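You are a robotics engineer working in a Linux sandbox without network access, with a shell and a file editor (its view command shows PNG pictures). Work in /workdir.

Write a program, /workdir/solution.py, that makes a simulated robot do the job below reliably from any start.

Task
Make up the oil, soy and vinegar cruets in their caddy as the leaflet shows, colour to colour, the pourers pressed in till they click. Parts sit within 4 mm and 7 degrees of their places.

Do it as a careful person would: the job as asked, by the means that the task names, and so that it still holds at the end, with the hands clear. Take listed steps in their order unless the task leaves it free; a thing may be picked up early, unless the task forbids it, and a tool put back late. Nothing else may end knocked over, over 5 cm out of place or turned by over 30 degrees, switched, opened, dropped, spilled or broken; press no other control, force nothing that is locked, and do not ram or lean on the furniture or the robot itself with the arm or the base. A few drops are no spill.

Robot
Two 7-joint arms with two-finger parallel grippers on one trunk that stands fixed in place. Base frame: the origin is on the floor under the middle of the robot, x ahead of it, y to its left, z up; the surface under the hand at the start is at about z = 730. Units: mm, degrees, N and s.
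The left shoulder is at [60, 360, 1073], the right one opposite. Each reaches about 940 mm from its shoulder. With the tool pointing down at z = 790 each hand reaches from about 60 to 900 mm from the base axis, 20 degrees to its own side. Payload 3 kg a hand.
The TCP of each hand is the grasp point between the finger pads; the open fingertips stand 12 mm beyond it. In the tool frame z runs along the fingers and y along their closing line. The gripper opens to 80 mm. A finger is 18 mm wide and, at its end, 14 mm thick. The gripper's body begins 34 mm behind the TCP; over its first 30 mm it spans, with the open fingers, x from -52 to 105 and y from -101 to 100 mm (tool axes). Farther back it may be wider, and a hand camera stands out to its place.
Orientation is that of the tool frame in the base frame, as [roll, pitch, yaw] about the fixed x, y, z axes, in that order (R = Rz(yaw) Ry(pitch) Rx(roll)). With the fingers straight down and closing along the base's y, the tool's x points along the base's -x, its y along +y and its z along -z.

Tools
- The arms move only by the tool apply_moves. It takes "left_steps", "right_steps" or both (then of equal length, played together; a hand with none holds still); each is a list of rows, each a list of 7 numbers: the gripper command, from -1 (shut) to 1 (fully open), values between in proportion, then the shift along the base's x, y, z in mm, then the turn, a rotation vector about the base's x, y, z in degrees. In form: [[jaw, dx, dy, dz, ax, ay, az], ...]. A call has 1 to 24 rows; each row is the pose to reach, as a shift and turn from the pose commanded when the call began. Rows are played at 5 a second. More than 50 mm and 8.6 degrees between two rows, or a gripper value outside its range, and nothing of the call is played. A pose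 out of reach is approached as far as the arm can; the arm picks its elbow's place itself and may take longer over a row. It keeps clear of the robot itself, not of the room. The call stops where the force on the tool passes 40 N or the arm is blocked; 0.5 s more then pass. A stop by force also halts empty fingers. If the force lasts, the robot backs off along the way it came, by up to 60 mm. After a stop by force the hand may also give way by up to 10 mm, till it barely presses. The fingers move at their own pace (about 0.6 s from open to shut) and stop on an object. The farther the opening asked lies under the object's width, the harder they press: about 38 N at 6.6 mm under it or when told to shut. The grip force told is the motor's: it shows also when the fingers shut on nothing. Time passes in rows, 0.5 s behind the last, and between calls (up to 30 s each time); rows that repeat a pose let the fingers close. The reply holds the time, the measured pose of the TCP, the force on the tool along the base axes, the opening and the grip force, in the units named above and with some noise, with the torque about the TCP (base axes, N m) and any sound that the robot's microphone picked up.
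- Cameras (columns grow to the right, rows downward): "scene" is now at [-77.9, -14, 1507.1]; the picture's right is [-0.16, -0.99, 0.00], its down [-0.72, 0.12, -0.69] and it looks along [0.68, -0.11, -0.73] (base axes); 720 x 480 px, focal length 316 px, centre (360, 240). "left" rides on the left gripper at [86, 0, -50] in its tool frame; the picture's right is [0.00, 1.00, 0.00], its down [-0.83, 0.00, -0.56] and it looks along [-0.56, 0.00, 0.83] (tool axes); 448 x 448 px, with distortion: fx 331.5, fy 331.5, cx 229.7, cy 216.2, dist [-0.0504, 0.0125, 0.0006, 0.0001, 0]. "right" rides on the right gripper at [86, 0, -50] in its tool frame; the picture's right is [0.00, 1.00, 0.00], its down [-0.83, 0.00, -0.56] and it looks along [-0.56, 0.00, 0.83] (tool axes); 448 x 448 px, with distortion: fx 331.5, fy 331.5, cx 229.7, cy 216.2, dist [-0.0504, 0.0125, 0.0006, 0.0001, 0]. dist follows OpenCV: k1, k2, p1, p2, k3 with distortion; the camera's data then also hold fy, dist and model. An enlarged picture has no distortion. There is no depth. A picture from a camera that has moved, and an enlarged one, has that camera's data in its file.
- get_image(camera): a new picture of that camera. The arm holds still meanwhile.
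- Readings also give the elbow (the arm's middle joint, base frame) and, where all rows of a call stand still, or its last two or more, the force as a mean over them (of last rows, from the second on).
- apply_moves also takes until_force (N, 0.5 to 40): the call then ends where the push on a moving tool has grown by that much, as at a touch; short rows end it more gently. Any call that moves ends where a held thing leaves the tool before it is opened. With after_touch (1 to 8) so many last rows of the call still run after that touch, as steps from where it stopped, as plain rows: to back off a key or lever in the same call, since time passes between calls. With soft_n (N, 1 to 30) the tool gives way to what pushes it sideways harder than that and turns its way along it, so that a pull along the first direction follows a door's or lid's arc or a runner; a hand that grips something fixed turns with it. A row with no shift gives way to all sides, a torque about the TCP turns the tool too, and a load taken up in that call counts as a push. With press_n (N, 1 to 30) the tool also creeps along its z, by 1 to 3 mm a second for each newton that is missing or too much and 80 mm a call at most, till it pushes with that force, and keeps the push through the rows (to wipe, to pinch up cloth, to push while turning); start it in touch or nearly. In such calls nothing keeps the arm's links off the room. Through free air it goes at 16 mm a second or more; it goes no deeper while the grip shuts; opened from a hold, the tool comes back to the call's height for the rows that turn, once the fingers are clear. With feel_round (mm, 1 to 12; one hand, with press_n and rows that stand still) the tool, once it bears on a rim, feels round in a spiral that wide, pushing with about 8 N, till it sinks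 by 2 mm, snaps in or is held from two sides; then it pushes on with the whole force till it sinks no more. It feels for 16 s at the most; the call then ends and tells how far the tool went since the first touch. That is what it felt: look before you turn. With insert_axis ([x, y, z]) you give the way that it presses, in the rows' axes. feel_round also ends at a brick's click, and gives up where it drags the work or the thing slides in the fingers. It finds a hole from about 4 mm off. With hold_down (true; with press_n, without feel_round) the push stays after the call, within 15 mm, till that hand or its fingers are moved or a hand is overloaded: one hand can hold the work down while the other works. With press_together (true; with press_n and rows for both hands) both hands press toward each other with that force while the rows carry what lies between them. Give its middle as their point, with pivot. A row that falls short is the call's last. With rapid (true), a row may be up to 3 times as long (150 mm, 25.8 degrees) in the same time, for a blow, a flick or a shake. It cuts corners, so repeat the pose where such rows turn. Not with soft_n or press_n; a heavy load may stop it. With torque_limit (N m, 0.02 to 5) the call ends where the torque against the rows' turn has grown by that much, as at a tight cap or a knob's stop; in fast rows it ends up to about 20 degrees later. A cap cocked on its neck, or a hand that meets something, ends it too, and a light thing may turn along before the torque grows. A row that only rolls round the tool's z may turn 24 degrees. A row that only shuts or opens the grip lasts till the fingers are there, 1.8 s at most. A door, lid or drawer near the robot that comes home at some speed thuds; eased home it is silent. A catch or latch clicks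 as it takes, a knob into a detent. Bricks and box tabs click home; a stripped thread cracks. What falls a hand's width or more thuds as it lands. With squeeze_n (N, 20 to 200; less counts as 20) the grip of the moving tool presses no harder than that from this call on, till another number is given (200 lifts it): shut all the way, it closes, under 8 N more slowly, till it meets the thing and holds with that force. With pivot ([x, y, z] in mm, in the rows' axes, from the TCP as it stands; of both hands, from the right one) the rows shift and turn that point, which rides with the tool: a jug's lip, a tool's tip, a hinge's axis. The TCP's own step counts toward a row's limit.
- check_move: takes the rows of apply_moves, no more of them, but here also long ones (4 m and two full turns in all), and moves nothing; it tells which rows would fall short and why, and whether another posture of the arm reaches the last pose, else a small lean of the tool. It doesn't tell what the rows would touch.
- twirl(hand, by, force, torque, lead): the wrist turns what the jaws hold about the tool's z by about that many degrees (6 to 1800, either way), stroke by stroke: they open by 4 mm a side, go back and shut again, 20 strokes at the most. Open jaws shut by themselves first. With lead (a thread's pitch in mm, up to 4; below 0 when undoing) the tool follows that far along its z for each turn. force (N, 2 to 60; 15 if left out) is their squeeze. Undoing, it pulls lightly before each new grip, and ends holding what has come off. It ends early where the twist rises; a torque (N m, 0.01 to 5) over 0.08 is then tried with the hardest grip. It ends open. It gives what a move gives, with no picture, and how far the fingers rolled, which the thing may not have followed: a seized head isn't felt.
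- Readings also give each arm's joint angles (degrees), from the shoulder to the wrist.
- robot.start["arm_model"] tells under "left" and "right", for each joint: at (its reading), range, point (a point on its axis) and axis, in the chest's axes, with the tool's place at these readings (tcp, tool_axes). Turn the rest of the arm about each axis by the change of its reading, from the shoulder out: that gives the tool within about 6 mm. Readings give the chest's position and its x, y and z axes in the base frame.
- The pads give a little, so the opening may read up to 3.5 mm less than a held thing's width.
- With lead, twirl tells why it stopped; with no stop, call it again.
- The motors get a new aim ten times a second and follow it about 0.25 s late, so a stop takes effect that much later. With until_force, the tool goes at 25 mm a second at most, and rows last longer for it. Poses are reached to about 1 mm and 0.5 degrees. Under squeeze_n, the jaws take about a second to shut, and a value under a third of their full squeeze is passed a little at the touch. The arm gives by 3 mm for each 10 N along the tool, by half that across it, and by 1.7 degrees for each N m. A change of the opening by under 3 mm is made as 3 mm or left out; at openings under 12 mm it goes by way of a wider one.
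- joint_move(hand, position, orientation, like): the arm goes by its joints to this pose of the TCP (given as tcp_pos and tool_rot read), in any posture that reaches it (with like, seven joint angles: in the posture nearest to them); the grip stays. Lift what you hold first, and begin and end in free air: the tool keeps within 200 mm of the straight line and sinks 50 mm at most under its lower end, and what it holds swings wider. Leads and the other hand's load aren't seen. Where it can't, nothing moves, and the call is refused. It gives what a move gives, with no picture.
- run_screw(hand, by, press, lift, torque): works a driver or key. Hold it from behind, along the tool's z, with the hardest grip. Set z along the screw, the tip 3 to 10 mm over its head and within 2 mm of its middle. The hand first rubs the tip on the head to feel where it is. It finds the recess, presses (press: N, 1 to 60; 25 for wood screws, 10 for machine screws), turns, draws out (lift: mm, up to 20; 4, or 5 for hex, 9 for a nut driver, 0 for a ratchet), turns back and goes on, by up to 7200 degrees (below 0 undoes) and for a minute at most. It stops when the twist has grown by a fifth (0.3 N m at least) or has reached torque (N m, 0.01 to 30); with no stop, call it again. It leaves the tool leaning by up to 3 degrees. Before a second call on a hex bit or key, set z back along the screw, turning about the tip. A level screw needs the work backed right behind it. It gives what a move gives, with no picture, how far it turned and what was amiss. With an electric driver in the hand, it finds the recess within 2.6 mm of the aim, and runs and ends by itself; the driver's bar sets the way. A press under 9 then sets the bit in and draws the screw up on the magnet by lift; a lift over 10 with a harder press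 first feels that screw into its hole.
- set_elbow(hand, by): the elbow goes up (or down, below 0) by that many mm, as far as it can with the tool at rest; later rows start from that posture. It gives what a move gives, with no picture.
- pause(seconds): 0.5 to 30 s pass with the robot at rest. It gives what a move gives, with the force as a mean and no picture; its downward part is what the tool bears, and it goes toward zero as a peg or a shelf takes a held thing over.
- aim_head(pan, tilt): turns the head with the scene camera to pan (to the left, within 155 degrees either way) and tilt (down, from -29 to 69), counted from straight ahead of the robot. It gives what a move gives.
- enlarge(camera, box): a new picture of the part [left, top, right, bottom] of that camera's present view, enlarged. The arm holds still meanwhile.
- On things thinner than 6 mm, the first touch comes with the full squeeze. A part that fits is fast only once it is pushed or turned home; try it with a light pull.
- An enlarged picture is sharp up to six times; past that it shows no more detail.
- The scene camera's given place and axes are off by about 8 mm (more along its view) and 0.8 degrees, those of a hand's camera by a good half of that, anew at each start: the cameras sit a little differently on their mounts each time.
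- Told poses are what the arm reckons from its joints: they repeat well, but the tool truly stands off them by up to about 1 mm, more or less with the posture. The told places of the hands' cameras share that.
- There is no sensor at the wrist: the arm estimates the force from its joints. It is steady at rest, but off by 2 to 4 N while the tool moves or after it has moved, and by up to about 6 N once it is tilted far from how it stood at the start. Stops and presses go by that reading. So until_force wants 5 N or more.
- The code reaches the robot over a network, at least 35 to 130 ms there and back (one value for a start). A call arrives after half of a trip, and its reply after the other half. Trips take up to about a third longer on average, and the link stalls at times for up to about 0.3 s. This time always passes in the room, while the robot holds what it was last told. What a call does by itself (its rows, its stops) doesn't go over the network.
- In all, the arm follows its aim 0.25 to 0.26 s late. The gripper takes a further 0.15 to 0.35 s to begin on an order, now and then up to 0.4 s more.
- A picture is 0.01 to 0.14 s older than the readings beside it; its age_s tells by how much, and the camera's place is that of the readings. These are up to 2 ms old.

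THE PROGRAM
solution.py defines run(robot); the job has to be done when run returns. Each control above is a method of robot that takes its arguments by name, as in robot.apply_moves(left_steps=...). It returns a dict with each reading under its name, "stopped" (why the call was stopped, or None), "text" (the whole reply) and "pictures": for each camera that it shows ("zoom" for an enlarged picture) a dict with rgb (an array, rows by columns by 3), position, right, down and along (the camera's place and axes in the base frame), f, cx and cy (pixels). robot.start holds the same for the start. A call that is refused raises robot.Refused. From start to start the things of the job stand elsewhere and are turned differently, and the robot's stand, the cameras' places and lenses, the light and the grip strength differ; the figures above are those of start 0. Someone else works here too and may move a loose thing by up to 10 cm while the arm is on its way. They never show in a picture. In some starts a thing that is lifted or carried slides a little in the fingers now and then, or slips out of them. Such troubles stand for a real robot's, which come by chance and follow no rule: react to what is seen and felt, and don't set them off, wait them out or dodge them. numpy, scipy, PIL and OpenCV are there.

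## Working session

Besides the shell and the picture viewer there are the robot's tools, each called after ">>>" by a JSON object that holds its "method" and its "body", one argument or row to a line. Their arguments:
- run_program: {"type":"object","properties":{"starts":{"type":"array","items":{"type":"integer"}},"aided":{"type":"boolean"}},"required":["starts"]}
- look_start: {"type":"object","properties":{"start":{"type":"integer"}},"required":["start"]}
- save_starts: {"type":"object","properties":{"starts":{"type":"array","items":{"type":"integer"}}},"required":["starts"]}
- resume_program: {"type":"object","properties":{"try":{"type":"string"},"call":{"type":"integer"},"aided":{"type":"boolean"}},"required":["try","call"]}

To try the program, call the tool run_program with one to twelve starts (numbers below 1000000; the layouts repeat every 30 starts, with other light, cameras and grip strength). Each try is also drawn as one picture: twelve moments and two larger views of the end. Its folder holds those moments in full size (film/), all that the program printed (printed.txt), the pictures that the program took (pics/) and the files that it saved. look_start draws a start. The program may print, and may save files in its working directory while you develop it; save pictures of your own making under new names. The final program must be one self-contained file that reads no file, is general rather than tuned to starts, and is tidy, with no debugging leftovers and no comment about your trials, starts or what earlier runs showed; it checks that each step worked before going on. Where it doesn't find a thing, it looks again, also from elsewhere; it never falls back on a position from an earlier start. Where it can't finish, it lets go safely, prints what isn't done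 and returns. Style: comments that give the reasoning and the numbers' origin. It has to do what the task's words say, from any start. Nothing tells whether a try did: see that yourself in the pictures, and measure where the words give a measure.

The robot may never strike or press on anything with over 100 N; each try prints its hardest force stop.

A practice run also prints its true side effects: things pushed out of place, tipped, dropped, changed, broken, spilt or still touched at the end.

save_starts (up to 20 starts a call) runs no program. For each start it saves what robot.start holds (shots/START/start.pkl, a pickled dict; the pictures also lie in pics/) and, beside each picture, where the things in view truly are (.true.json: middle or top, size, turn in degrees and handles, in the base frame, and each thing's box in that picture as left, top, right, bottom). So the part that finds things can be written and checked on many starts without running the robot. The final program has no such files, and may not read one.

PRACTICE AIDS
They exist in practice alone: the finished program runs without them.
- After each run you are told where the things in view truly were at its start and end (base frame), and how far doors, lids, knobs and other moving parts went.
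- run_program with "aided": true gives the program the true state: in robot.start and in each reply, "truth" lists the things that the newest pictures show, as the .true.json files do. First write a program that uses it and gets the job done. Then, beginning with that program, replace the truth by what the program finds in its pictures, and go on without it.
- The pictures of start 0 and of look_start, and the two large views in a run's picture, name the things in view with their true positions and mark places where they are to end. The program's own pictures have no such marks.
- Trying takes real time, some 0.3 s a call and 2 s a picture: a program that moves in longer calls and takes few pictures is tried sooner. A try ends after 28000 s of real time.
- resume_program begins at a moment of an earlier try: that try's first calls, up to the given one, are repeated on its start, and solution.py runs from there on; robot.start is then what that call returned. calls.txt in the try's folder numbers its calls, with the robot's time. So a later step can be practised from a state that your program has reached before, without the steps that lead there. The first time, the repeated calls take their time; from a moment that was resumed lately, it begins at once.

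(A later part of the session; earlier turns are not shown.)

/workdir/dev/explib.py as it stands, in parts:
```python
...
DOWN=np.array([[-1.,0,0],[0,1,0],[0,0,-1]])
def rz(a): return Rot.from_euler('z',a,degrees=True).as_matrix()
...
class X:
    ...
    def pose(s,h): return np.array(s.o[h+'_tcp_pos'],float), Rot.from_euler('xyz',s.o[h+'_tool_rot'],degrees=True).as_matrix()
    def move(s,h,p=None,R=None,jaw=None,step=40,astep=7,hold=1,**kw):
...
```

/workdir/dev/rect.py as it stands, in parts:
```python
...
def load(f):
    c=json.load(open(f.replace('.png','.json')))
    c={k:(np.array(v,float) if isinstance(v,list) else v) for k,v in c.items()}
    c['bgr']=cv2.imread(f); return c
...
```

View /workdir/start0/pics/000_scene.png

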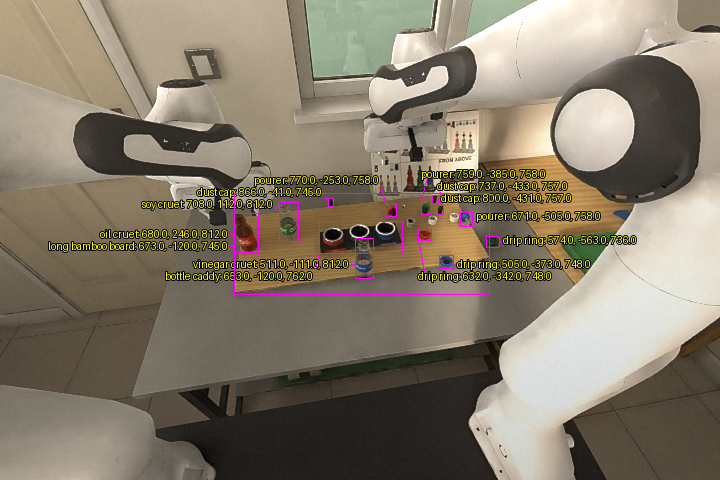

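```bash
cd /workdir && ls runs/002_start1/pics runs/004_start0/pics runs/005_start0/pics runs/006_start0/pics | head -80; cat dev/e1.py dev/e4.py dev/mont.py; python3 -c "
import pickle
d=pickle.load(open('shots/0/start.pkl','rb'))
print(d.keys()); print(d['arm_model']); print(d['text'] if 'text' in d else '')"
```

```text
runs/002_start1/pics:
000_left.json
000_left.png
000_right.json
000_right.png
000_scene.json
000_scene.png

runs/004_start0/pics:
000_left.json
000_left.png
000_right.json
000_right.png
000_scene.json
000_scene.png
003_scene.json
003_scene.png
004_zoom.json
004_zoom.png
005_zoom.json
005_zoom.png
006_zoom.json
006_zoom.png
007_zoom.json
007_zoom.png
008_zoom.json
008_zoom.png
009_zoom.json
009_zoom.png
010_zoom.json
010_zoom.png

runs/005_start0/pics:
000_left.json
000_left.png
000_right.json
000_right.png
000_scene.json
000_scene.png
005_left.json
005_left.png
006_zoom.json
006_zoom.png
007_zoom.json
007_zoom.png
008_zoom.json
008_zoom.png
009_zoom.json
009_zoom.png
013_zoom.json
013_zoom.png
015_zoom.json
015_zoom.png
020_zoom.json
020_zoom.png
022_zoom.json
022_zoom.png
025_zoom.json
025_zoom.png
027_zoom.json
027_zoom.png
029_zoom.json
029_zoom.png
033_zoom.json
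033_zoom.png
035_zoom.json
035_zoom.png
037_zoom.json
037_zoom.png
040_zoom.json
040_zoom.png
042_zoom.json
042_zoom.png
043_right.json
043_right.png

runs/006_start0/pics:
000_left.json
000_left.png
000_right.json
def run(robot):
    x=X(robot)
    x.move('right',[450,-450,1050],DOWN)
    # left: cruets, from a shallow angle
    soy=np.array([708,112,742.]); oil=np.array([680,246,742.])
    R=ry(-40)@DOWN
    x.move('left',[450,180,950],R)
    x.move('left',[520,180,900],R)
    x.pic('left','bottles')
    x.zoom('left',soy+[0,0,70],85,'soy'); x.zoom('left',soy+[0,0,122],28,'soyneck')
    x.zoom('left',oil+[0,0,70],85,'oil'); x.zoom('left',oil+[0,0,122],28,'oilneck')
    x.move('left',[600,180,1000],R)
    R=ry(34)@DOWN
    x.aim('left',soy+[0,0,140],R,220)
    x.zoom('left',soy+[0,0,140],35,'soytop')
    x.aim('left',oil+[0,0,140],R,220)
    x.zoom('left',oil+[0,0,140],35,'oiltop')
    x.move('left',[450,300,1050],DOWN)
    x.move('right',[600,-300,1050],DOWN)
    for tag,P,rad in (('well',[653,-205,782],50),('ring',[632,-342,754],30),('pourer',[770,-253,758],42),('cap',[737,-433,765],25),('sleeve',[690,-380,760],30)):
        x.aim('right',P,R,230)
        x.zoom('right',P,rad,tag+'top')
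    x.move('right',[600,-300,950],DOWN)
    R=ry(-15)@DOWN
    for tag,P,rad in (('ring',[632,-342,748],30),('pourer',[770,-253,758],42),('cap',[737,-433,757],25),('sleeve',[690,-380,755],30),('bp',[671,-505,758],42)):
        x.aim('right',P,R,230)
        x.zoom('right',P,rad,tag+'obl')
    x.pic('right','last')
def run(robot):
    x=X(robot)
    x.move('left',[400,450,1050],DOWN)
    def views(tag,P,rad,specs,h='right'):
        for yaw,t,dist in specs:
            R=rz(yaw)@ry(t)@DOWN
            x.aim(h,P,R,dist); x.move(h,hold=1)
            x.zoom(h,P,rad,tag)
    x.move('right',[550,-200,1000],DOWN)
    views('well',[703,-55,775],48,[(0,0,230),(60,0,230),(100,0,230),(30,-25,300),(-40,0,230),(20,20,230),(20,0,350)])
    views('caddy',[703,30,775],150,[(20,0,380)])
    views('ring',[556,-254,748],30,[(0,0,220),(-70,0,220),(-140,0,220),(70,0,220),(0,25,200),(0,-20,260)])
    views('pourer',[695,-293,759],42,[(0,0,220),(-55,0,220),(35,20,200),(35,0,220),(120,0,220),(35,-20,260)])
    views('lcap',[702,-388,738],24,[(0,0,220),(-90,0,220),(-90,-20,260),(0,25,220),(90,0,220),(90,-20,260)])
    views('cap',[774,-212,757],24,[(0,0,220),(-50,0,220),(60,0,220),(20,-20,260)])
    views('fix',[780,-230,750],110,[(0,0,300),(50,0,300),(-30,0,300)])
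    x.move('right',[400,-450,1050],DOWN)
    views('soy',[753,269,812],80,[(0,-20,330),(-50,0,330),(-20,0,330)],'left')
    views('vin',[647,358,812],80,[(0,-20,330),(60,0,330),(-60,0,330)],'left')
    x.move('left',[400,450,1050],DOWN)
    x.grip('left',80); x.zoom('left',x.pose('left')[0]+[0,45,0],22,'pad')
import sys,cv2,numpy as np,glob
def mont(files,out,cols=4,w=400,labels=None):
    ims=[]
    for i,f in enumerate(files):
        im=cv2.imread(f) if isinstance(f,str) else f
        im=cv2.resize(im,(w,int(w*im.shape[0]/im.shape[1])),interpolation=cv2.INTER_AREA)
        lab=labels[i] if labels else (f.split('/')[-1] if isinstance(f,str) else str(i))
        cv2.putText(im,lab,(3,14),0,0.45,(0,255,255),1)
        ims.append(im)
    h=max(i.shape[0] for i in ims)
    ims=[np.pad(i,((0,h-i.shape[0]),(0,0),(0,0))) for i in ims]
    while len(ims)%cols: ims.append(ims[0]*0)
    cv2.imwrite(out,np.vstack([np.hstack(ims[i:i+cols]) for i in range(0,len(ims),cols)]))
if __name__=='__main__':
    mont(sys.argv[4:],sys.argv[1],int(sys.argv[2]),int(sys.argv[3]))
dict_keys(['stopped', 'text', 't', 'left_tcp_pos', 'left_tool_rot', 'left_wrist_force', 'left_wrist_torque', 'left_width', 'left_grip_force', 'left_joint angles', 'left_elbow', 'right_tcp_pos', 'right_tool_rot', 'right_wrist_force', 'right_wrist_torque', 'right_width', 'right_grip_force', 'right_joint angles', 'right_elbow', 'chest position', 'chest axes', 'head pan, tilt', 'pictures', 'arm_model'])
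{'left': {'at': [14.65, -11.24, 6.11, 135.84, 1.46, 55.47, 19.71], 'range': [[-164.0, 164.0], [-99.0, 99.0], [-164.0, 164.0], [6.0, 174.0], [-164.0, 164.0], [-33.0, 179.0], [-209.0, 119.0]], 'point': [[60.0, 360.0, 0.0], [60.0, 360.0, 0.0], [0.4, 375.6, 309.9], [76.0, 346.7, 325.9], [416.6, 221.7, 175.4], [416.6, 221.7, 175.4], [499.2, 191.9, 68.2]], 'axis': [[0.0, 0.0, -1.0], [0.253, 0.9675, 0.0], [0.1885, -0.0493, -0.9808], [0.3526, 0.9355, 0.0208], [-0.7738, 0.279, 0.5687], [0.339, 0.9408, -0.0003], [0.0022, -0.0005, 1.0]], 'slides': [False, False, False, False, False, False, False], 'tcp': [498.9, 192.0, -31.8], 'tool_axes': [[-1.0, 0.0018, 0.0022], [0.0018, 1.0, 0.0005], [-0.0022, 0.0005, -1.0]]}, 'right': {'at': [8.61, 2.51, 4.82, 115.37, -0.21, 62.13, 13.42], 'range': [[-164.0, 164.0], [-99.0, 99.0], [-164.0, 164.0], [6.0, 174.0], [-164.0, 164.0], [-33.0, 179.0], [-209.0, 119.0]], 'point': [[60.0, -360.0, 0.0], [60.0, -360.0, 0.0], [73.7, -357.9, 315.7], [153.9, -338.8, 312.1], [521.5, -250.6, 205.5], [521.5, -250.6, 205.5], [607.0, -230.0, 98.5]], 'axis': [[0.0, 0.0, 1.0], [-0.1497, 0.9887, 0.0], [0.0433, 0.0066, 0.999], [-0.2322, 0.9727, 0.0037], [0.8594, 0.2069, -0.4675], [-0.2338, 0.9723, 0.0005], [-0.0002, 0.0004, -1.0]], 'slides': [False, False, False, False, False, False, False], 'tcp': [607.0, -230.0, -1.5], 'tool_axes': [[-1.0, -0.0018, 0.0002], [-0.0018, 1.0, 0.0004], [-0.0002, 0.0004, -1.0]]}}
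t: 0.0
left_tcp_pos: [499.1, 192.2, 1041.2]
left_tool_rot: [-180.0, -0.1, 179.9]
left_wrist_force: [0.0, 0.0, 0.0]
left_wrist_torque: [0.0, 0.0, 0.0]
left_width: 80.0
left_grip_force: 0.0
left_joint angles: [14.7, -11.2, 6.1, 135.8, 1.5, 55.5, 19.7]
left_elbow: [76.0, 347.0, 1399.2]
right_tcp_pos: [607.1, -229.7, 1071.6]
right_tool_rot: [-180.0, 0.0, -179.9]
right_wrist_force: [0.0, 0.0, 0.0]
right_wrist_torque: [0.0, 0.0, 0.0]
right_width: 80.0
right_grip_force: 0.1
right_joint angles: [8.6, 2.5, 4.8, 115.4, -0.2, 62.1, 13.4]
right_elbow: [154.2, -338.9, 1385.1]
chest position: [-0.0, 0.1, 1073.0]
chest axes: [[1.0, 0.0004, 0.0], [-0.0004, 1.0, 0.0], [0.0, 0.0, 1.0]]
head pan, tilt: [-9.2, 46.6]
```

```bash
cd /workdir && python3 dev/mont.py /tmp/m.png 3 448 runs/005_start0/pics/006_zoom.png runs/005_start0/pics/007_zoom.png runs/005_start0/pics/008_zoom.png runs/005_start0/pics/009_zoom.png runs/005_start0/pics/029_zoom.png runs/005_start0/pics/037_zoom.png; python3 dev/mont.py /tmp/m2.png 4 400 runs/004_start0/pics/00[4-9]_zoom.png runs/004_start0/pics/010_zoom.png; cat runs/006_start0/printed.txt | head -40
```

```text
[14.4, -5.2, 11.0, 135.8, 1.3, 49.2, 24.4]
[35.5, -17.2, -25.3, 138.8, 57.6, 60.2, -111.6] [62.8, 401.1, 1396.9] [ 500.8  160.2 1113.7]
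[18.1, -4.9, 7.4, 135.5, 0.9, 49.5, -65.0]
{'stopped': None, 'text': 'right hand would fall short: row 2, 3 (row 2: the arm is stretched; short by 236.0 mm and 0.0 degrees; another posture of the arm reaches the last pose)', 'right hand would fall short': 'row 2, 3 (row 2: the arm is stretched; short by 236.0 mm and 0.0 degrees; another posture of the arm reaches the last pose)', 'pictures': {}}
{'stopped': None, 'text': 'every row is in reach', 'every row is in reach': '', 'pictures': {}}
29.0 [549.9, -200.1, 1049.8] [-179.8, 59.9, -89.8] [95.6, -70.0, -86.1, 137.7, -16.7, 39.3, -71.1] [171.0, -644.9, 1186.1] None , -16.7, 39.3, -71.1]
right_elbow: [171.0, -644.9, 1186.1]
chest position: [0.1, 0.0, 1073.0]
chest axes: [[1.0, 0.0001, 0.0], [-0.0001, 1.0, 0.0001], [0.0, -0.0001, 1.0]]
head pan, tilt: [-9.2, 46.6]
[97.4, -71.1, -92.5, 138.7, -18.8, 35.6, -74.7]
[95.7, -69.8, -86.1, 137.6, -16.3, 39.2, -71.4]
35.0 [549.6, -200.1, 1049.7] [-178.2, -80.0, 88.3] [-8.3, 5.7, 4.0, 132.2, 79.8, 85.2, 42.5] [173.1, -370.9, 1378.8] None .0, 132.2, 79.8, 85.2, 42.5]
right_elbow: [173.1, -370.9, 1378.8]
chest position: [0.1, 0.1, 1073.0]
chest axes: [[1.0, 0.0, -0.0001], [0.0, 1.0, 0.0], [0.0001, 0.0, 1.0]]
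head pan, tilt: [-9.2, 46.6]
[-8.0, 11.7, 4.1, 131.9, 80.3, 83.6, 36.3]
[-8.2, 5.5, 4.0, 132.3, 79.8, 85.1, 42.4]
40.3 [550.0, -200.5, 1050.4] [180.0, -60.0, 0.1] [-56.1, -48.6, 85.7, 140.5, 134.6, 9.0, 98.7] [-1.9, -121.0, 1286.0] None .7, 140.5, 134.6, 9.0, 98.7]
right_elbow: [-1.9, -121.0, 1286.0]
chest position: [-0.0, 0.1, 1073.0]
chest axes: [[1.0, 0.0, 0.0], [0.0, 1.0, 0.0001], [0.0, -0.0001, 1.0]]
head pan, tilt: [-9.2, 46.6]
[-60.9, -57.2, 93.0, 141.4, 144.0, 15.1, 98.1]
[-56.4, -48.7, 86.2, 140.2, 134.5, 8.4, 99.3]
46.5 [550.3, -200.3, 1049.9] [-179.9, -0.2, 180.0] [5.6, -4.1, 12.2, 126.5, 1.0, 57.7, 17.3] [116.0, -336.9, 1394.1] None 4.1, 12.2, 126.5, 1.0, 57.7, 17.3]
right_elbow: [116.0, -336.9, 1394.1]
chest position: [-0.0, 0.1, 1073.0]
chest axes: [[1.0, 0.0, 0.0], [0.0, 1.0, 0.0], [0.0, 0.0, 1.0]]
head pan, tilt: [-9.2, 46.6]
[5.7, -0.7, 12.4, 130.6, 0.5, 49.8, 17.8]
[5.7, -4.3, 12.2, 126.7, 0.8, 57.3, 17.6]
```

View /tmp/m.png

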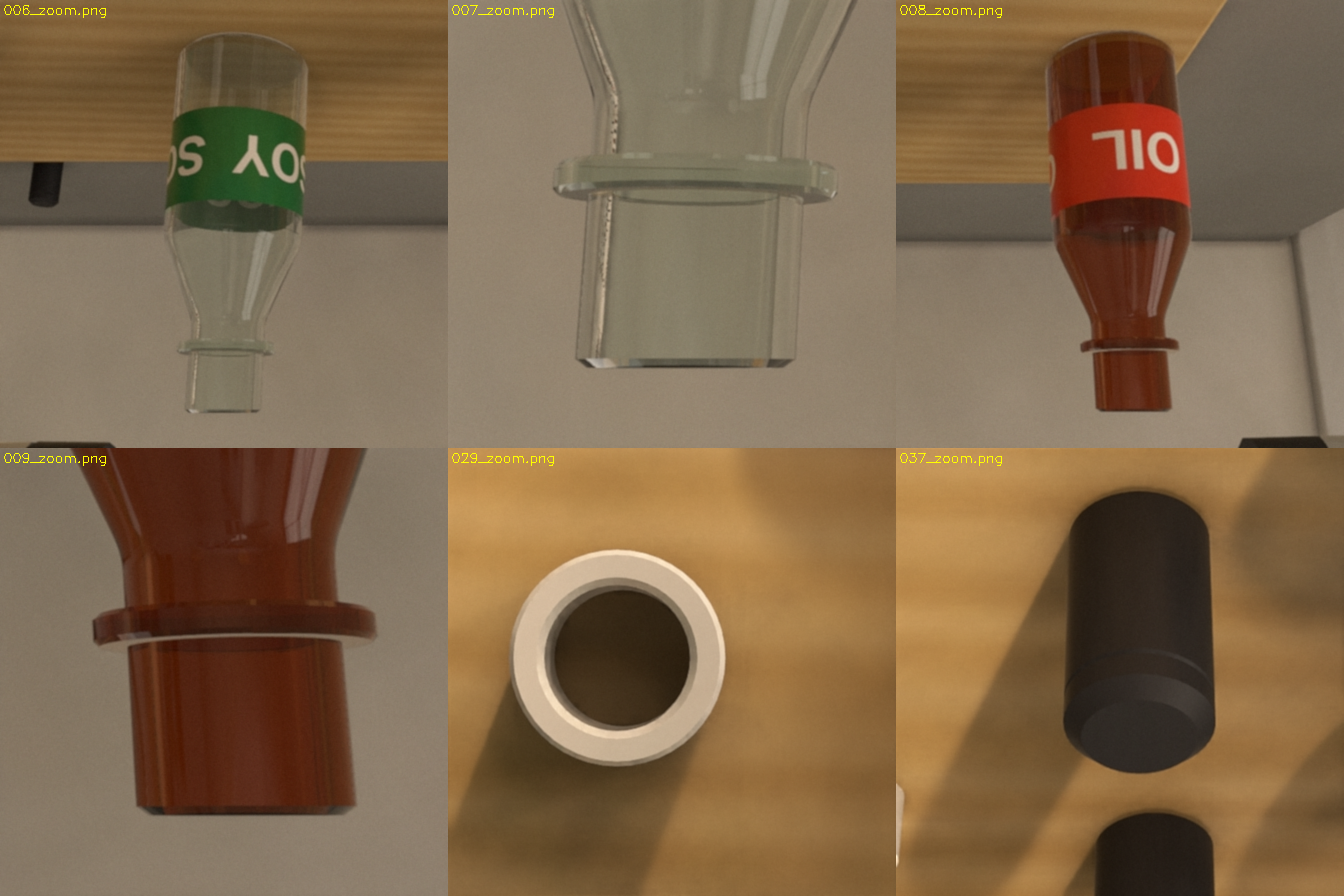

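View /tmp/m2.png

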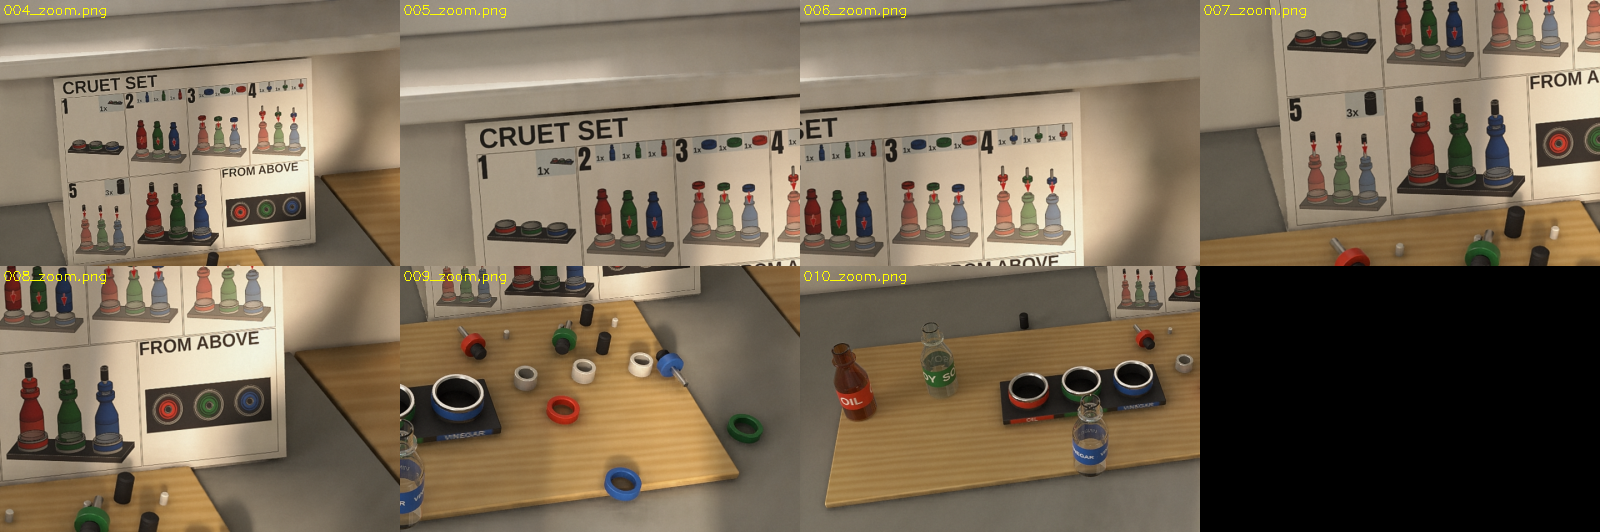

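```bash
cd /workdir && cat > dev/e5.py <<'EOF'
def tiltR(az,t,yaw):
    # tool yawed by yaw, then its fingers swung by t toward the azimuth az
    a=np.radians(az); return Rot.from_rotvec(np.radians(t)*np.array([np.sin(a),-np.cos(a),0])).as_matrix()@rz(yaw)@DOWN
def run(robot):
    x=X(robot); rec=[]
    x.move('left',[350,500,1100],DOWN)
    def go(P,R,tag):
        p0,R0=x.pose('right'); w=Rot.from_matrix(R@R0.T).as_rotvec(degrees=True)
        c=robot.check_move(right_steps=[[1,*map(float,np.array(P)-p0),*map(float,w)]])
        q0=x.o['right_joint angles']; t0=x.o['t']
        o=x.move('right',P,R)
        rec.append(dict(tag=tag,q0=q0,p0=p0,R0=R0,P=P,R=R,q=x.o['right_joint angles'],pose=x.pose('right'),elbow=x.o['right_elbow']))
        print(tag,x.o['right_joint angles'],x.o['right_elbow'],round(x.o['t']-t0,1),c['text'][:200])
    H=[420,-300,1030]
    go(H,DOWN,'home')
    # camera-up tilts (black box low): the fingers swing toward the camera's side
    for az in (180,135,90,-135,-90,45,-45):
        yaw=(az-180+180)%360-180
        if yaw>100: yaw-=360
        go(H,rz(yaw/2)@DOWN,'half'); go(H,rz(yaw)@DOWN,'yaw %d'%yaw)
        go(H,tiltR(az,30,yaw),'az %d t30'%az)
        go(H,tiltR(az,60,yaw),'az %d t60'%az)
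        go([420,-300,980],tiltR(az,60,yaw),'  lower')
        go(H,rz(yaw)@DOWN,'back'); go(H,rz(yaw/2)@DOWN,'half');go(H,DOWN,'home')
    for P,az,t,yaw in (([750,-300,950],0,0,0),([830,-200,950],10,15,0),([750,-200,950],90,30,90),([750,-200,950],-90,30,-90),([700,-200,950],180,30,-170),([650,150,1000],0,0,40),([500,-650,950],0,0,-40)):
        go(H,rz(yaw/2)@DOWN,'half'); go(P,tiltR(az,t,yaw),'far %s'%((P,az,t,yaw),)); go(H,rz(yaw/2)@DOWN,'half'); go(H,DOWN,'home')
    pickle.dump((rec,robot.start['arm_model']),open('rec.pkl','wb'))
EOF
cat dev/explib.py dev/e5.py > solution.py
```

```text
(no output)
```

>>> {"method": "run_program", "body": {
  "starts": [0]
}}

```text
start 0: the program ran to its end; ended at 177 s after 171 calls; force stops 0; side effects: none; picture: runs/009_start0/film.png
truly, at the start (base frame, mm): oil cruet middle [680.0, 246.0, 812.0], turned 144.0 degrees; drip ring middle [632.0, -342.0, 748.0], turned -77.0 degrees; dust cap middle [866.0, -41.0, 745.0], turned 12.0 degrees; soy cruet middle [708.0, 112.0, 812.0], turned -147.0 degrees; drip ring middle [574.0, -563.0, 736.0], turned -165.0 degrees; dust cap middle [800.0, -431.0, 757.0], turned 66.0 degrees; vinegar cruet middle [511.0, -111.0, 812.0], turned 104.0 degrees; drip ring middle [505.0, -373.0, 748.0], turned 159.0 degrees; dust cap middle [737.0, -433.0, 757.0], turned -75.0 degrees; pourer middle [770.0, -253.0, 758.0], turned -165.0 degrees; pourer middle [759.0, -385.0, 758.0], turned 152.0 degrees; pourer middle [671.0, -505.0, 758.0], turned 6.0 degrees; bottle caddy middle [653.0, -120.0, 762.0], turned -90.0 degrees; long bamboo board middle [673.0, -120.0, 745.0], turned -90.0 degrees
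truly, at the end (base frame, mm): oil cruet middle [680.0, 246.0, 812.0], turned 144.0 degrees; drip ring middle [632.0, -342.0, 748.0], turned -77.0 degrees; dust cap middle [866.0, -41.0, 745.0], turned 12.0 degrees; soy cruet middle [708.0, 112.0, 812.0], turned -147.0 degrees; drip ring middle [574.0, -563.0, 736.0], turned -165.0 degrees; dust cap middle [800.0, -431.0, 757.0], turned 66.0 degrees; vinegar cruet middle [511.0, -111.0, 812.0], turned 104.0 degrees; drip ring middle [505.0, -373.0, 748.0], turned 159.0 degrees; dust cap middle [737.0, -433.0, 757.0], turned -75.0 degrees; pourer middle [770.0, -253.0, 758.0], turned -165.0 degrees; pourer middle [759.0, -385.0, 758.0], turned 152.0 degrees; pourer middle [671.0, -505.0, 758.0], turned 6.0 degrees; bottle caddy middle [653.0, -120.0, 762.0], turned -90.0 degrees; long bamboo board middle [673.0, -120.0, 745.0], turned -90.0 degrees
5.1] [294.8, -230.1, 1258.0] 2.7 every row is in reach
half [-48.6, -50.4, 54.0, 151.4, 41.5, 70.1, -69.1] [-30.8, -156.0, 1311.9] 2.7 every row is in reach
home [-55.5, -58.3, 58.5, 150.5, 48.3, 76.2, -29.9] [-22.1, -116.9, 1276.1] 2.2 every row is in reach
half [-61.3, -66.7, 61.3, 149.7, 54.4, 83.2, 10.1] [-9.1, -84.0, 1233.9] 2.2 every row is in reach
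far ([750, -200, 950], -90, 30, -90) [-116.0, -82.9, 91.8, 72.1, 52.8, 86.6, 83.1] [272.1, -114.2, 1110.2] 2.6 every row is in reach
half [-60.8, -66.1, 61.2, 149.7, 53.9, 82.6, 10.5] [-10.1, -87.0, 1236.9] 2.6 every row is in reach
home [-54.9, -57.2, 58.1, 150.5, 47.4, 75.6, -29.0] [-22.0, -122.0, 1280.9] 2.2 every row is in reach
half [-65.0, -73.3, 62.6, 148.8, 57.9, 88.8, 47.1] [3.0, -64.0, 1200.1] 3.4 every row is in reach
short right [700, -200, 950] [ 629.8 -225.4  970. ]  (row 10: joint 2, 7 at its end (1 is at the shoulder); short by 6.0 mm and 2.0 degrees)
right joints allow a turn about the tool's z of: [0.0, -330.0]
chest position: [0.2, 0.0, 1073.0]
chest axes: [[1.0, 0.0001, -0.0001], [-0.0001, 1.0, 0.0001], [0.0001, -0.0001, 1.0]]
head pan, tilt: [-9.2, 46.6]
far ([700, -200, 950], 180, 30, -170) [-116.8, -98.0, 68.0, 87.6, 83.7, 130.4, 118.7] [271.9, -111.0, 1059.9] 2.8 right hand would fall short: row 1 (row 1: joint 2, 7 at its end (1 is at the shoulder); short by 77.0 mm and 22.0 degrees; another posture of the arm reaches the last pose)
half [-69.0, -80.4, 63.0, 148.3, 61.9, 95.2, 44.1] [18.9, -48.9, 1163.0] 2.8 every row is in reach
home [-60.8, -65.7, 61.1, 149.6, 53.6, 82.5, -34.1] [-9.1, -87.7, 1239.0] 3.4 every row is in reach
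half [-58.3, -61.9, 60.0, 150.0, 51.1, 79.4, -52.3] [-16.0, -101.9, 1258.1] 1.6 every row is in reach
far ([650, 150, 1000], 0, 0, 40) [-112.9, -69.1, 109.7, 46.1, 61.4, 91.3, -15.3] [249.9, -108.9, 1160.0] 3.5 every row is in reach
half [-57.6, -61.1, 59.6, 150.2, 50.6, 78.7, -52.2] [-17.0, -104.9, 1261.9] 3.4 every row is in reach
home [-60.1, -65.1, 60.9, 149.9, 53.0, 81.7, -33.4] [-11.9, -89.9, 1243.2] 1.4 every row is in reach
half [-62.5, -68.8, 61.8, 149.4, 55.6, 84.9, -15.9] [-4.9, -77.8, 1223.8] 1.4 every row is in reach
far ([500, -650, 950], 0, 0, -40) [-133.7, -48.4, 93.3, 126.3, 55.9, 64.7, -30.8] [284.9, -244.0, 1278.9] 3.0 every row is in reach
half [-62.2, -68.1, 61.7, 149.3, 54.8, 84.6, -15.3] [-6.0, -80.0, 1227.0] 2.8 every row is in reach
home [-59.7, -64.3, 60.6, 150.0, 52.7, 81.1, -33.6] [-12.9, -93.2, 1247.0] 1.4 every row is in reach
```

```bash
cd /workdir && cut -c1-260 runs/009_start0/printed.txt | grep -v "^chest\|^head\|^half" | head -70
```

```text
home [7.2, -29.8, 2.2, 154.6, 1.3, 55.1, 8.3] [-26.0, -368.3, 1387.9] 2.0 every row is in reach
yaw 0 [7.2, -29.8, 2.2, 154.6, 1.3, 55.2, 8.3] [-25.0, -368.0, 1388.2] 1.0 every row is in reach
az 180 t30 [7.1, -9.9, 0.4, 133.9, 3.8, 85.9, 6.5] [87.1, -355.9, 1397.9] 1.8 every row is in reach
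az 180 t60 [6.2, 10.6, -0.4, 115.4, 5.9, 113.8, 5.1] [199.1, -346.0, 1368.0] 1.8 every row is in reach
  lower [6.4, 14.7, -0.2, 118.0, 5.3, 107.3, 4.7] [219.0, -342.0, 1358.1] 1.2 every row is in reach
back [7.1, -29.8, 2.4, 154.4, 1.2, 55.3, 8.5] [-25.2, -367.0, 1388.1] 2.6 every row is in reach
home [7.1, -29.9, 2.4, 154.5, 1.2, 55.4, 8.6] [-26.0, -367.1, 1388.0] 1.0 every row is in reach
yaw -45 [-1.4, -30.4, 10.8, 154.6, 6.7, 55.4, 49.4] [-30.0, -342.0, 1387.0] 1.6 every row is in reach
az 135 t30 [-0.1, -15.7, -0.8, 141.0, 20.6, 78.2, 35.8] [54.1, -361.0, 1399.9] 1.8 every row is in reach
az 135 t60 [-2.3, 1.4, -6.8, 129.1, 31.6, 102.2, 26.7] [149.0, -373.1, 1387.1] 1.8 every row is in reach
  lower [-2.0, 6.1, -6.4, 131.0, 31.6, 96.3, 23.7] [175.0, -372.9, 1379.0] 1.2 every row is in reach
back [-0.2, -30.4, 9.5, 154.6, 5.8, 55.4, 50.0] [-30.1, -346.0, 1386.8] 2.6 every row is in reach
home [8.2, -29.9, 1.2, 154.7, 0.8, 55.1, 8.7] [-24.9, -369.9, 1388.1] 1.6 every row is in reach
yaw -90 [-9.0, -31.0, 18.4, 154.1, 11.2, 56.4, 90.5] [-31.0, -319.0, 1384.1] 2.2 every row is in reach
az 90 t30 [-2.7, -28.3, -0.4, 155.2, 35.3, 60.2, 67.1] [-17.0, -357.3, 1389.9] 1.8 every row is in reach
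az 90 t60 [-0.2, -19.2, -15.3, 153.2, 54.4, 75.5, 46.4] [31.2, -382.0, 1398.0] 1.8 every row is in reach
  lower [0.7, -11.6, -15.9, 154.1, 57.8, 72.8, 38.7] [73.9, -381.8, 1399.0] 1.2 every row is in reach
back [-6.5, -30.9, 15.8, 154.5, 9.8, 55.7, 91.9] [-31.1, -326.9, 1385.0] 2.6 every row is in reach
home [10.1, -30.0, -0.5, 154.9, -0.6, 54.9, 9.9] [-25.0, -375.9, 1388.0] 2.2 every row is in reach
yaw 45 [18.3, -30.2, -8.8, 154.6, -5.4, 55.5, -31.3] [-20.2, -399.9, 1387.0] 1.6 every row is in reach
az -135 t30 [17.9, -12.4, -1.1, 136.9, -14.0, 82.8, -22.9] [72.0, -357.8, 1399.1] 1.8 every row is in reach
az -135 t60 [19.8, 6.4, 2.3, 121.6, -20.9, 108.6, -18.5] [169.0, -317.0, 1378.0] 1.8 every row is in reach
  lower [19.4, 11.1, 2.2, 123.4, -20.6, 102.6, -16.6] [193.0, -309.9, 1367.0] 1.2 every row is in reach
back [18.0, -30.2, -8.5, 154.7, -5.3, 55.2, -31.3] [-20.1, -398.9, 1387.0] 2.6 every row is in reach
home [9.5, -29.8, 0.1, 154.5, 0.0, 55.5, 9.3] [-25.2, -373.9, 1387.9] 1.6 every row is in reach
yaw 90 [25.9, -31.0, -16.3, 154.4, -10.0, 56.0, -72.8] [-15.0, -422.1, 1385.1] 2.2 every row is in reach
az -90 t30 [21.9, -22.8, 0.2, 149.2, -29.9, 68.6, -53.0] [17.0, -376.9, 1396.0] 1.8 every row is in reach
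az -90 t60 [22.1, -9.0, 11.3, 142.4, -45.1, 89.1, -38.0] [82.0, -334.0, 1398.0] 1.8 every row is in reach
  lower [21.5, -3.2, 11.1, 143.8, -46.4, 84.4, -33.0] [113.0, -322.1, 1393.2] 1.2 every row is in reach
back [24.9, -30.8, -15.1, 154.4, -9.7, 55.9, -72.8] [-16.0, -419.1, 1384.8] 2.6 every row is in reach
home [7.7, -30.0, 1.9, 154.8, 1.0, 55.0, 8.5] [-25.9, -368.9, 1387.9] 2.2 every row is in reach
yaw -135 [-37.4, -41.4, 44.9, 152.8, 31.7, 63.1, 118.8] [-35.9, -213.2, 1348.8] 2.9 every row is in reach
az 45 t30 [-27.2, -46.4, 32.8, 165.8, 62.5, 50.0, 95.8] [-81.1, -236.8, 1341.0] 1.8 every row is in reach
az 45 t60 [-19.0, -43.5, 18.2, 173.1, 97.9, 50.2, 60.9] [-83.1, -283.1, 1356.2] 1.8 every row is in reach
  lower [-20.8, -33.5, 20.6, 173.4, 107.1, 50.1, 47.5] [-33.0, -294.0, 1378.8] 1.2 every row is in reach
back [-42.4, -44.8, 49.2, 152.2, 35.6, 65.7, 115.6] [-33.9, -189.2, 1335.1] 2.6 every row is in reach
home [-16.5, -32.7, 25.5, 154.1, 16.1, 57.2, -3.4] [-34.0, -295.0, 1378.9] 2.8 every row is in reach
yaw -225 [-79.3, -98.7, 61.6, 146.6, 70.5, 112.7, 118.8] [73.0, -34.0, 1063.9] 2.4 right hand would fall short: row 1 (row 1: joint 2, 7 at its end (1 is at the shoulder); short by 2.0 mm and 58.0 degrees; another posture of the arm reaches the last pose)
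az -45 t30 [-79.4, -98.5, 61.6, 146.6, 70.3, 112.6, 118.6] [73.0, -34.2, 1065.1] 0.8 right hand would fall short: row 1 (row 1: joint 2, 7 at its end (1 is at the shoulder); short by 2.0 mm and 65.0 degrees; another posture of the arm reaches the last pose)
az -45 t60 [-79.5, -98.4, 61.6, 146.7, 70.3, 112.5, 118.5] [73.0, -34.0, 1066.0] 0.8 right hand would fall short: row 1 (row 1: joint 2, 7 at its end (1 is at the shoulder); short by 3.0 mm and 82.0 degrees; another posture of the arm reaches the last pose)
short right [420, -300, 980] [ 419.9 -303.8 1030.5] as the arm can: row 1 (row 1: joint 2, 7 at its end (1 is at the shoulder); short by 4.0 mm and 7.0 degrees)
right joints allow a turn about the tool's z of: [0.0, -360.0]
  lower [-79.3, -98.6, 61.5, 147.1, 70.5, 112.2, 118.4] [72.1, -34.1, 1065.1] 0.8 right hand would fall short: row 1 (row 1: joint 2, 7 at its end (1 is at the shoulder); short by 51.0 mm and 82.0 degrees; another posture of the arm reaches the last pose)
short right [420, -300, 1030] [ 419.9 -303.8 1030.5] as the arm can: row 1 (row 1: joint 2, 7 at its end (1 is at the shoulder); short by 1.0 mm and 6.0 degrees)
right joints allow a turn about the tool's z of: [0.0, -360.0]
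back [-79.3, -98.7, 61.5, 147.1, 70.5, 112.2, 118.9] [72.0, -34.1, 1063.9] 0.8 right hand would fall short: row 1 (row 1: joint 2, 7 at its end (1 is at the shoulder); short by 5.0 mm and 58.0 degrees; another posture of the arm reaches the last pose)
home [-56.5, -60.1, 59.1, 150.6, 49.8, 77.3, -31.0] [-20.1, -109.9, 1266.8] 4.2 every row is in reach
far ([750, -300, 950], 0, 0, 0) [-126.6, -58.0, 110.4, 87.3, 55.2, 74.3, -22.9] [291.1, -179.0, 1215.8] 2.6 every row is in reach
home [-56.2, -59.3, 58.9, 150.4, 49.2, 77.0, -30.6] [-20.1, -113.1, 1270.9] 1.0 every row is in reach
far ([830, -200, 950], 10, 15, 0) [-128.2, -65.3, 113.5, 73.4, 64.8, 63.5, -14.3] [305.9, -169.9, 1175.2] 3.0 every row is in reach
home [-55.4, -58.4, 58.4, 150.7, 48.5, 76.0, -29.8] [-21.9, -117.0, 1274.9] 1.0 every row is in reach
far ([750, -200, 950], 90, 30, 90) [-137.9, -44.8, 132.1, 87.8, 66.2, 73.7, -115.1] [294.8, -230.1, 1258.0] 2.7 every row is in reach
home [-55.5, -58.3, 58.5, 150.5, 48.3, 76.2, -29.9] [-22.1, -116.9, 1276.1] 2.2 every row is in reach
far ([750, -200, 950], -90, 30, -90) [-116.0, -82.9, 91.8, 72.1, 52.8, 86.6, 83.1] [272.1, -114.2, 1110.2] 2.6 every row is in reach
home [-54.9, -57.2, 58.1, 150.5, 47.4, 75.6, -29.0] [-22.0, -122.0, 1280.9] 2.2 every row is in reach
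short right [700, -200, 950] [ 629.8 -225.4  970. ]  (row 10: joint 2, 7 at its end (1 is at the shoulder); short by 6.0 mm and 2.0 degrees)
right joints allow a turn about the tool's z of: [0.0, -330.0]
far ([700, -200, 950], 180, 30, -170) [-116.8, -98.0, 68.0, 87.6, 83.7, 130.4, 118.7] [271.9, -111.0, 1059.9] 2.8 right hand would fall short: row 1 (row 1: joint 2, 7 at its end (1 is at the shoulder); short by 77.0 mm and 22.0 degrees; another posture of the
home [-60.8, -65.7, 61.1, 149.6, 53.6, 82.5, -34.1] [-9.1, -87.7, 1239.0] 3.4 every row is in reach
far ([650, 150, 1000], 0, 0, 40) [-112.9, -69.1, 109.7, 46.1, 61.4, 91.3, -15.3] [249.9, -108.9, 1160.0] 3.5 every row is in reach
home [-60.1, -65.1, 60.9, 149.9, 53.0, 81.7, -33.4] [-11.9, -89.9, 1243.2] 1.4 every row is in reach
far ([500, -650, 950], 0, 0, -40) [-133.7, -48.4, 93.3, 126.3, 55.9, 64.7, -30.8] [284.9, -244.0, 1278.9] 3.0 every row is in reach
home [-59.7, -64.3, 60.6, 150.0, 52.7, 81.1, -33.6] [-12.9, -93.2, 1247.0] 1.4 every row is in reach
```

```bash
cd /workdir && cat dev/e2.py; ls runs/006_start0/pics/*.png; python3 dev/mont.py /tmp/m.png 4 330 $(ls runs/006_start0/pics/*.png | grep -v 000_ | head -8)
```

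```text
def run(robot):
    x=X(robot)
    P=np.array([500,-150,1000.])
    x.move('right',P,DOWN)
    print(x.o['right_joint angles'])
    # left camera looks along -y at the right hand
    R=rz(-90)@ry(-56)@DOWN
    x.move('left',[500,300,1100],rz(-90)@DOWN)
    x.aim('left',P+[0,0,70],R,400)
    print(x.o['left_joint angles'],x.o['left_elbow'],x.pose('left')[0])
    x.pic('left','a'); x.zoom('left',P+[-30,0,55],100,'side')
    x.move('right',P,rz(90)@DOWN); x.zoom('left',P+[0,0,55],115,'front')
    x.grip('right',20)
    x.zoom('left',P+[0,0,15],50,'fing')
    print(x.o['right_joint angles'])
    x.move('right',P,rz(0)@DOWN);
    x.zoom('left',P+[0,0,15],40,'fingside')
    x.move('right',P,rz(-90)@DOWN); x.zoom('left',P+[0,0,55],115,'back')
    x.move('right',P,rz(0)@DOWN)
    x.zoom('left',P+[-60,0,150],200,'wrist')
    x.move('left',[450,400,1100],rz(-90)@DOWN)
    o=robot.check_move(right_steps=[[1,300,0,0,0,0,0],[1,400,200,-200,0,0,0],[1,100,100,-100,0,-80,0]]); print({k:v for k,v in o.items()})
    o=robot.check_move(right_steps=[[1,100,0,0,0,0,0],[1,100,100,-100,60,0,0]]); print({k:v for k,v in o.items()})
    for R in (rz(90)@ry(-60)@DOWN, rz(90)@ry(-80)@DOWN@rz(180), ry(-60)@DOWN@rz(180), DOWN):
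        try:
            o=x.upd(robot.joint_move(hand='right',position=[550,-200,1050],orientation=[float(a) for a in Rot.from_matrix(R).as_euler('xyz',degrees=True)]))
            print(o['t'],o['right_tcp_pos'],o['right_tool_rot'],o['right_joint angles'],o['right_elbow'],o['stopped'],o['text'][-200:])
            x.move('right',[550,-200,1000],R); print(x.o['right_joint angles'])
            x.move('right',[550,-200,1050],R); print(x.o['right_joint angles'])
        except robot.Refused as e: print('refused',e)
runs/006_start0/pics/000_left.png
runs/006_start0/pics/000_right.png
runs/006_start0/pics/000_scene.png
runs/006_start0/pics/005_left.png
runs/006_start0/pics/006_zoom.png
runs/006_start0/pics/008_zoom.png
runs/006_start0/pics/011_zoom.png
runs/006_start0/pics/013_zoom.png
runs/006_start0/pics/016_zoom.png
runs/006_start0/pics/018_zoom.png
```

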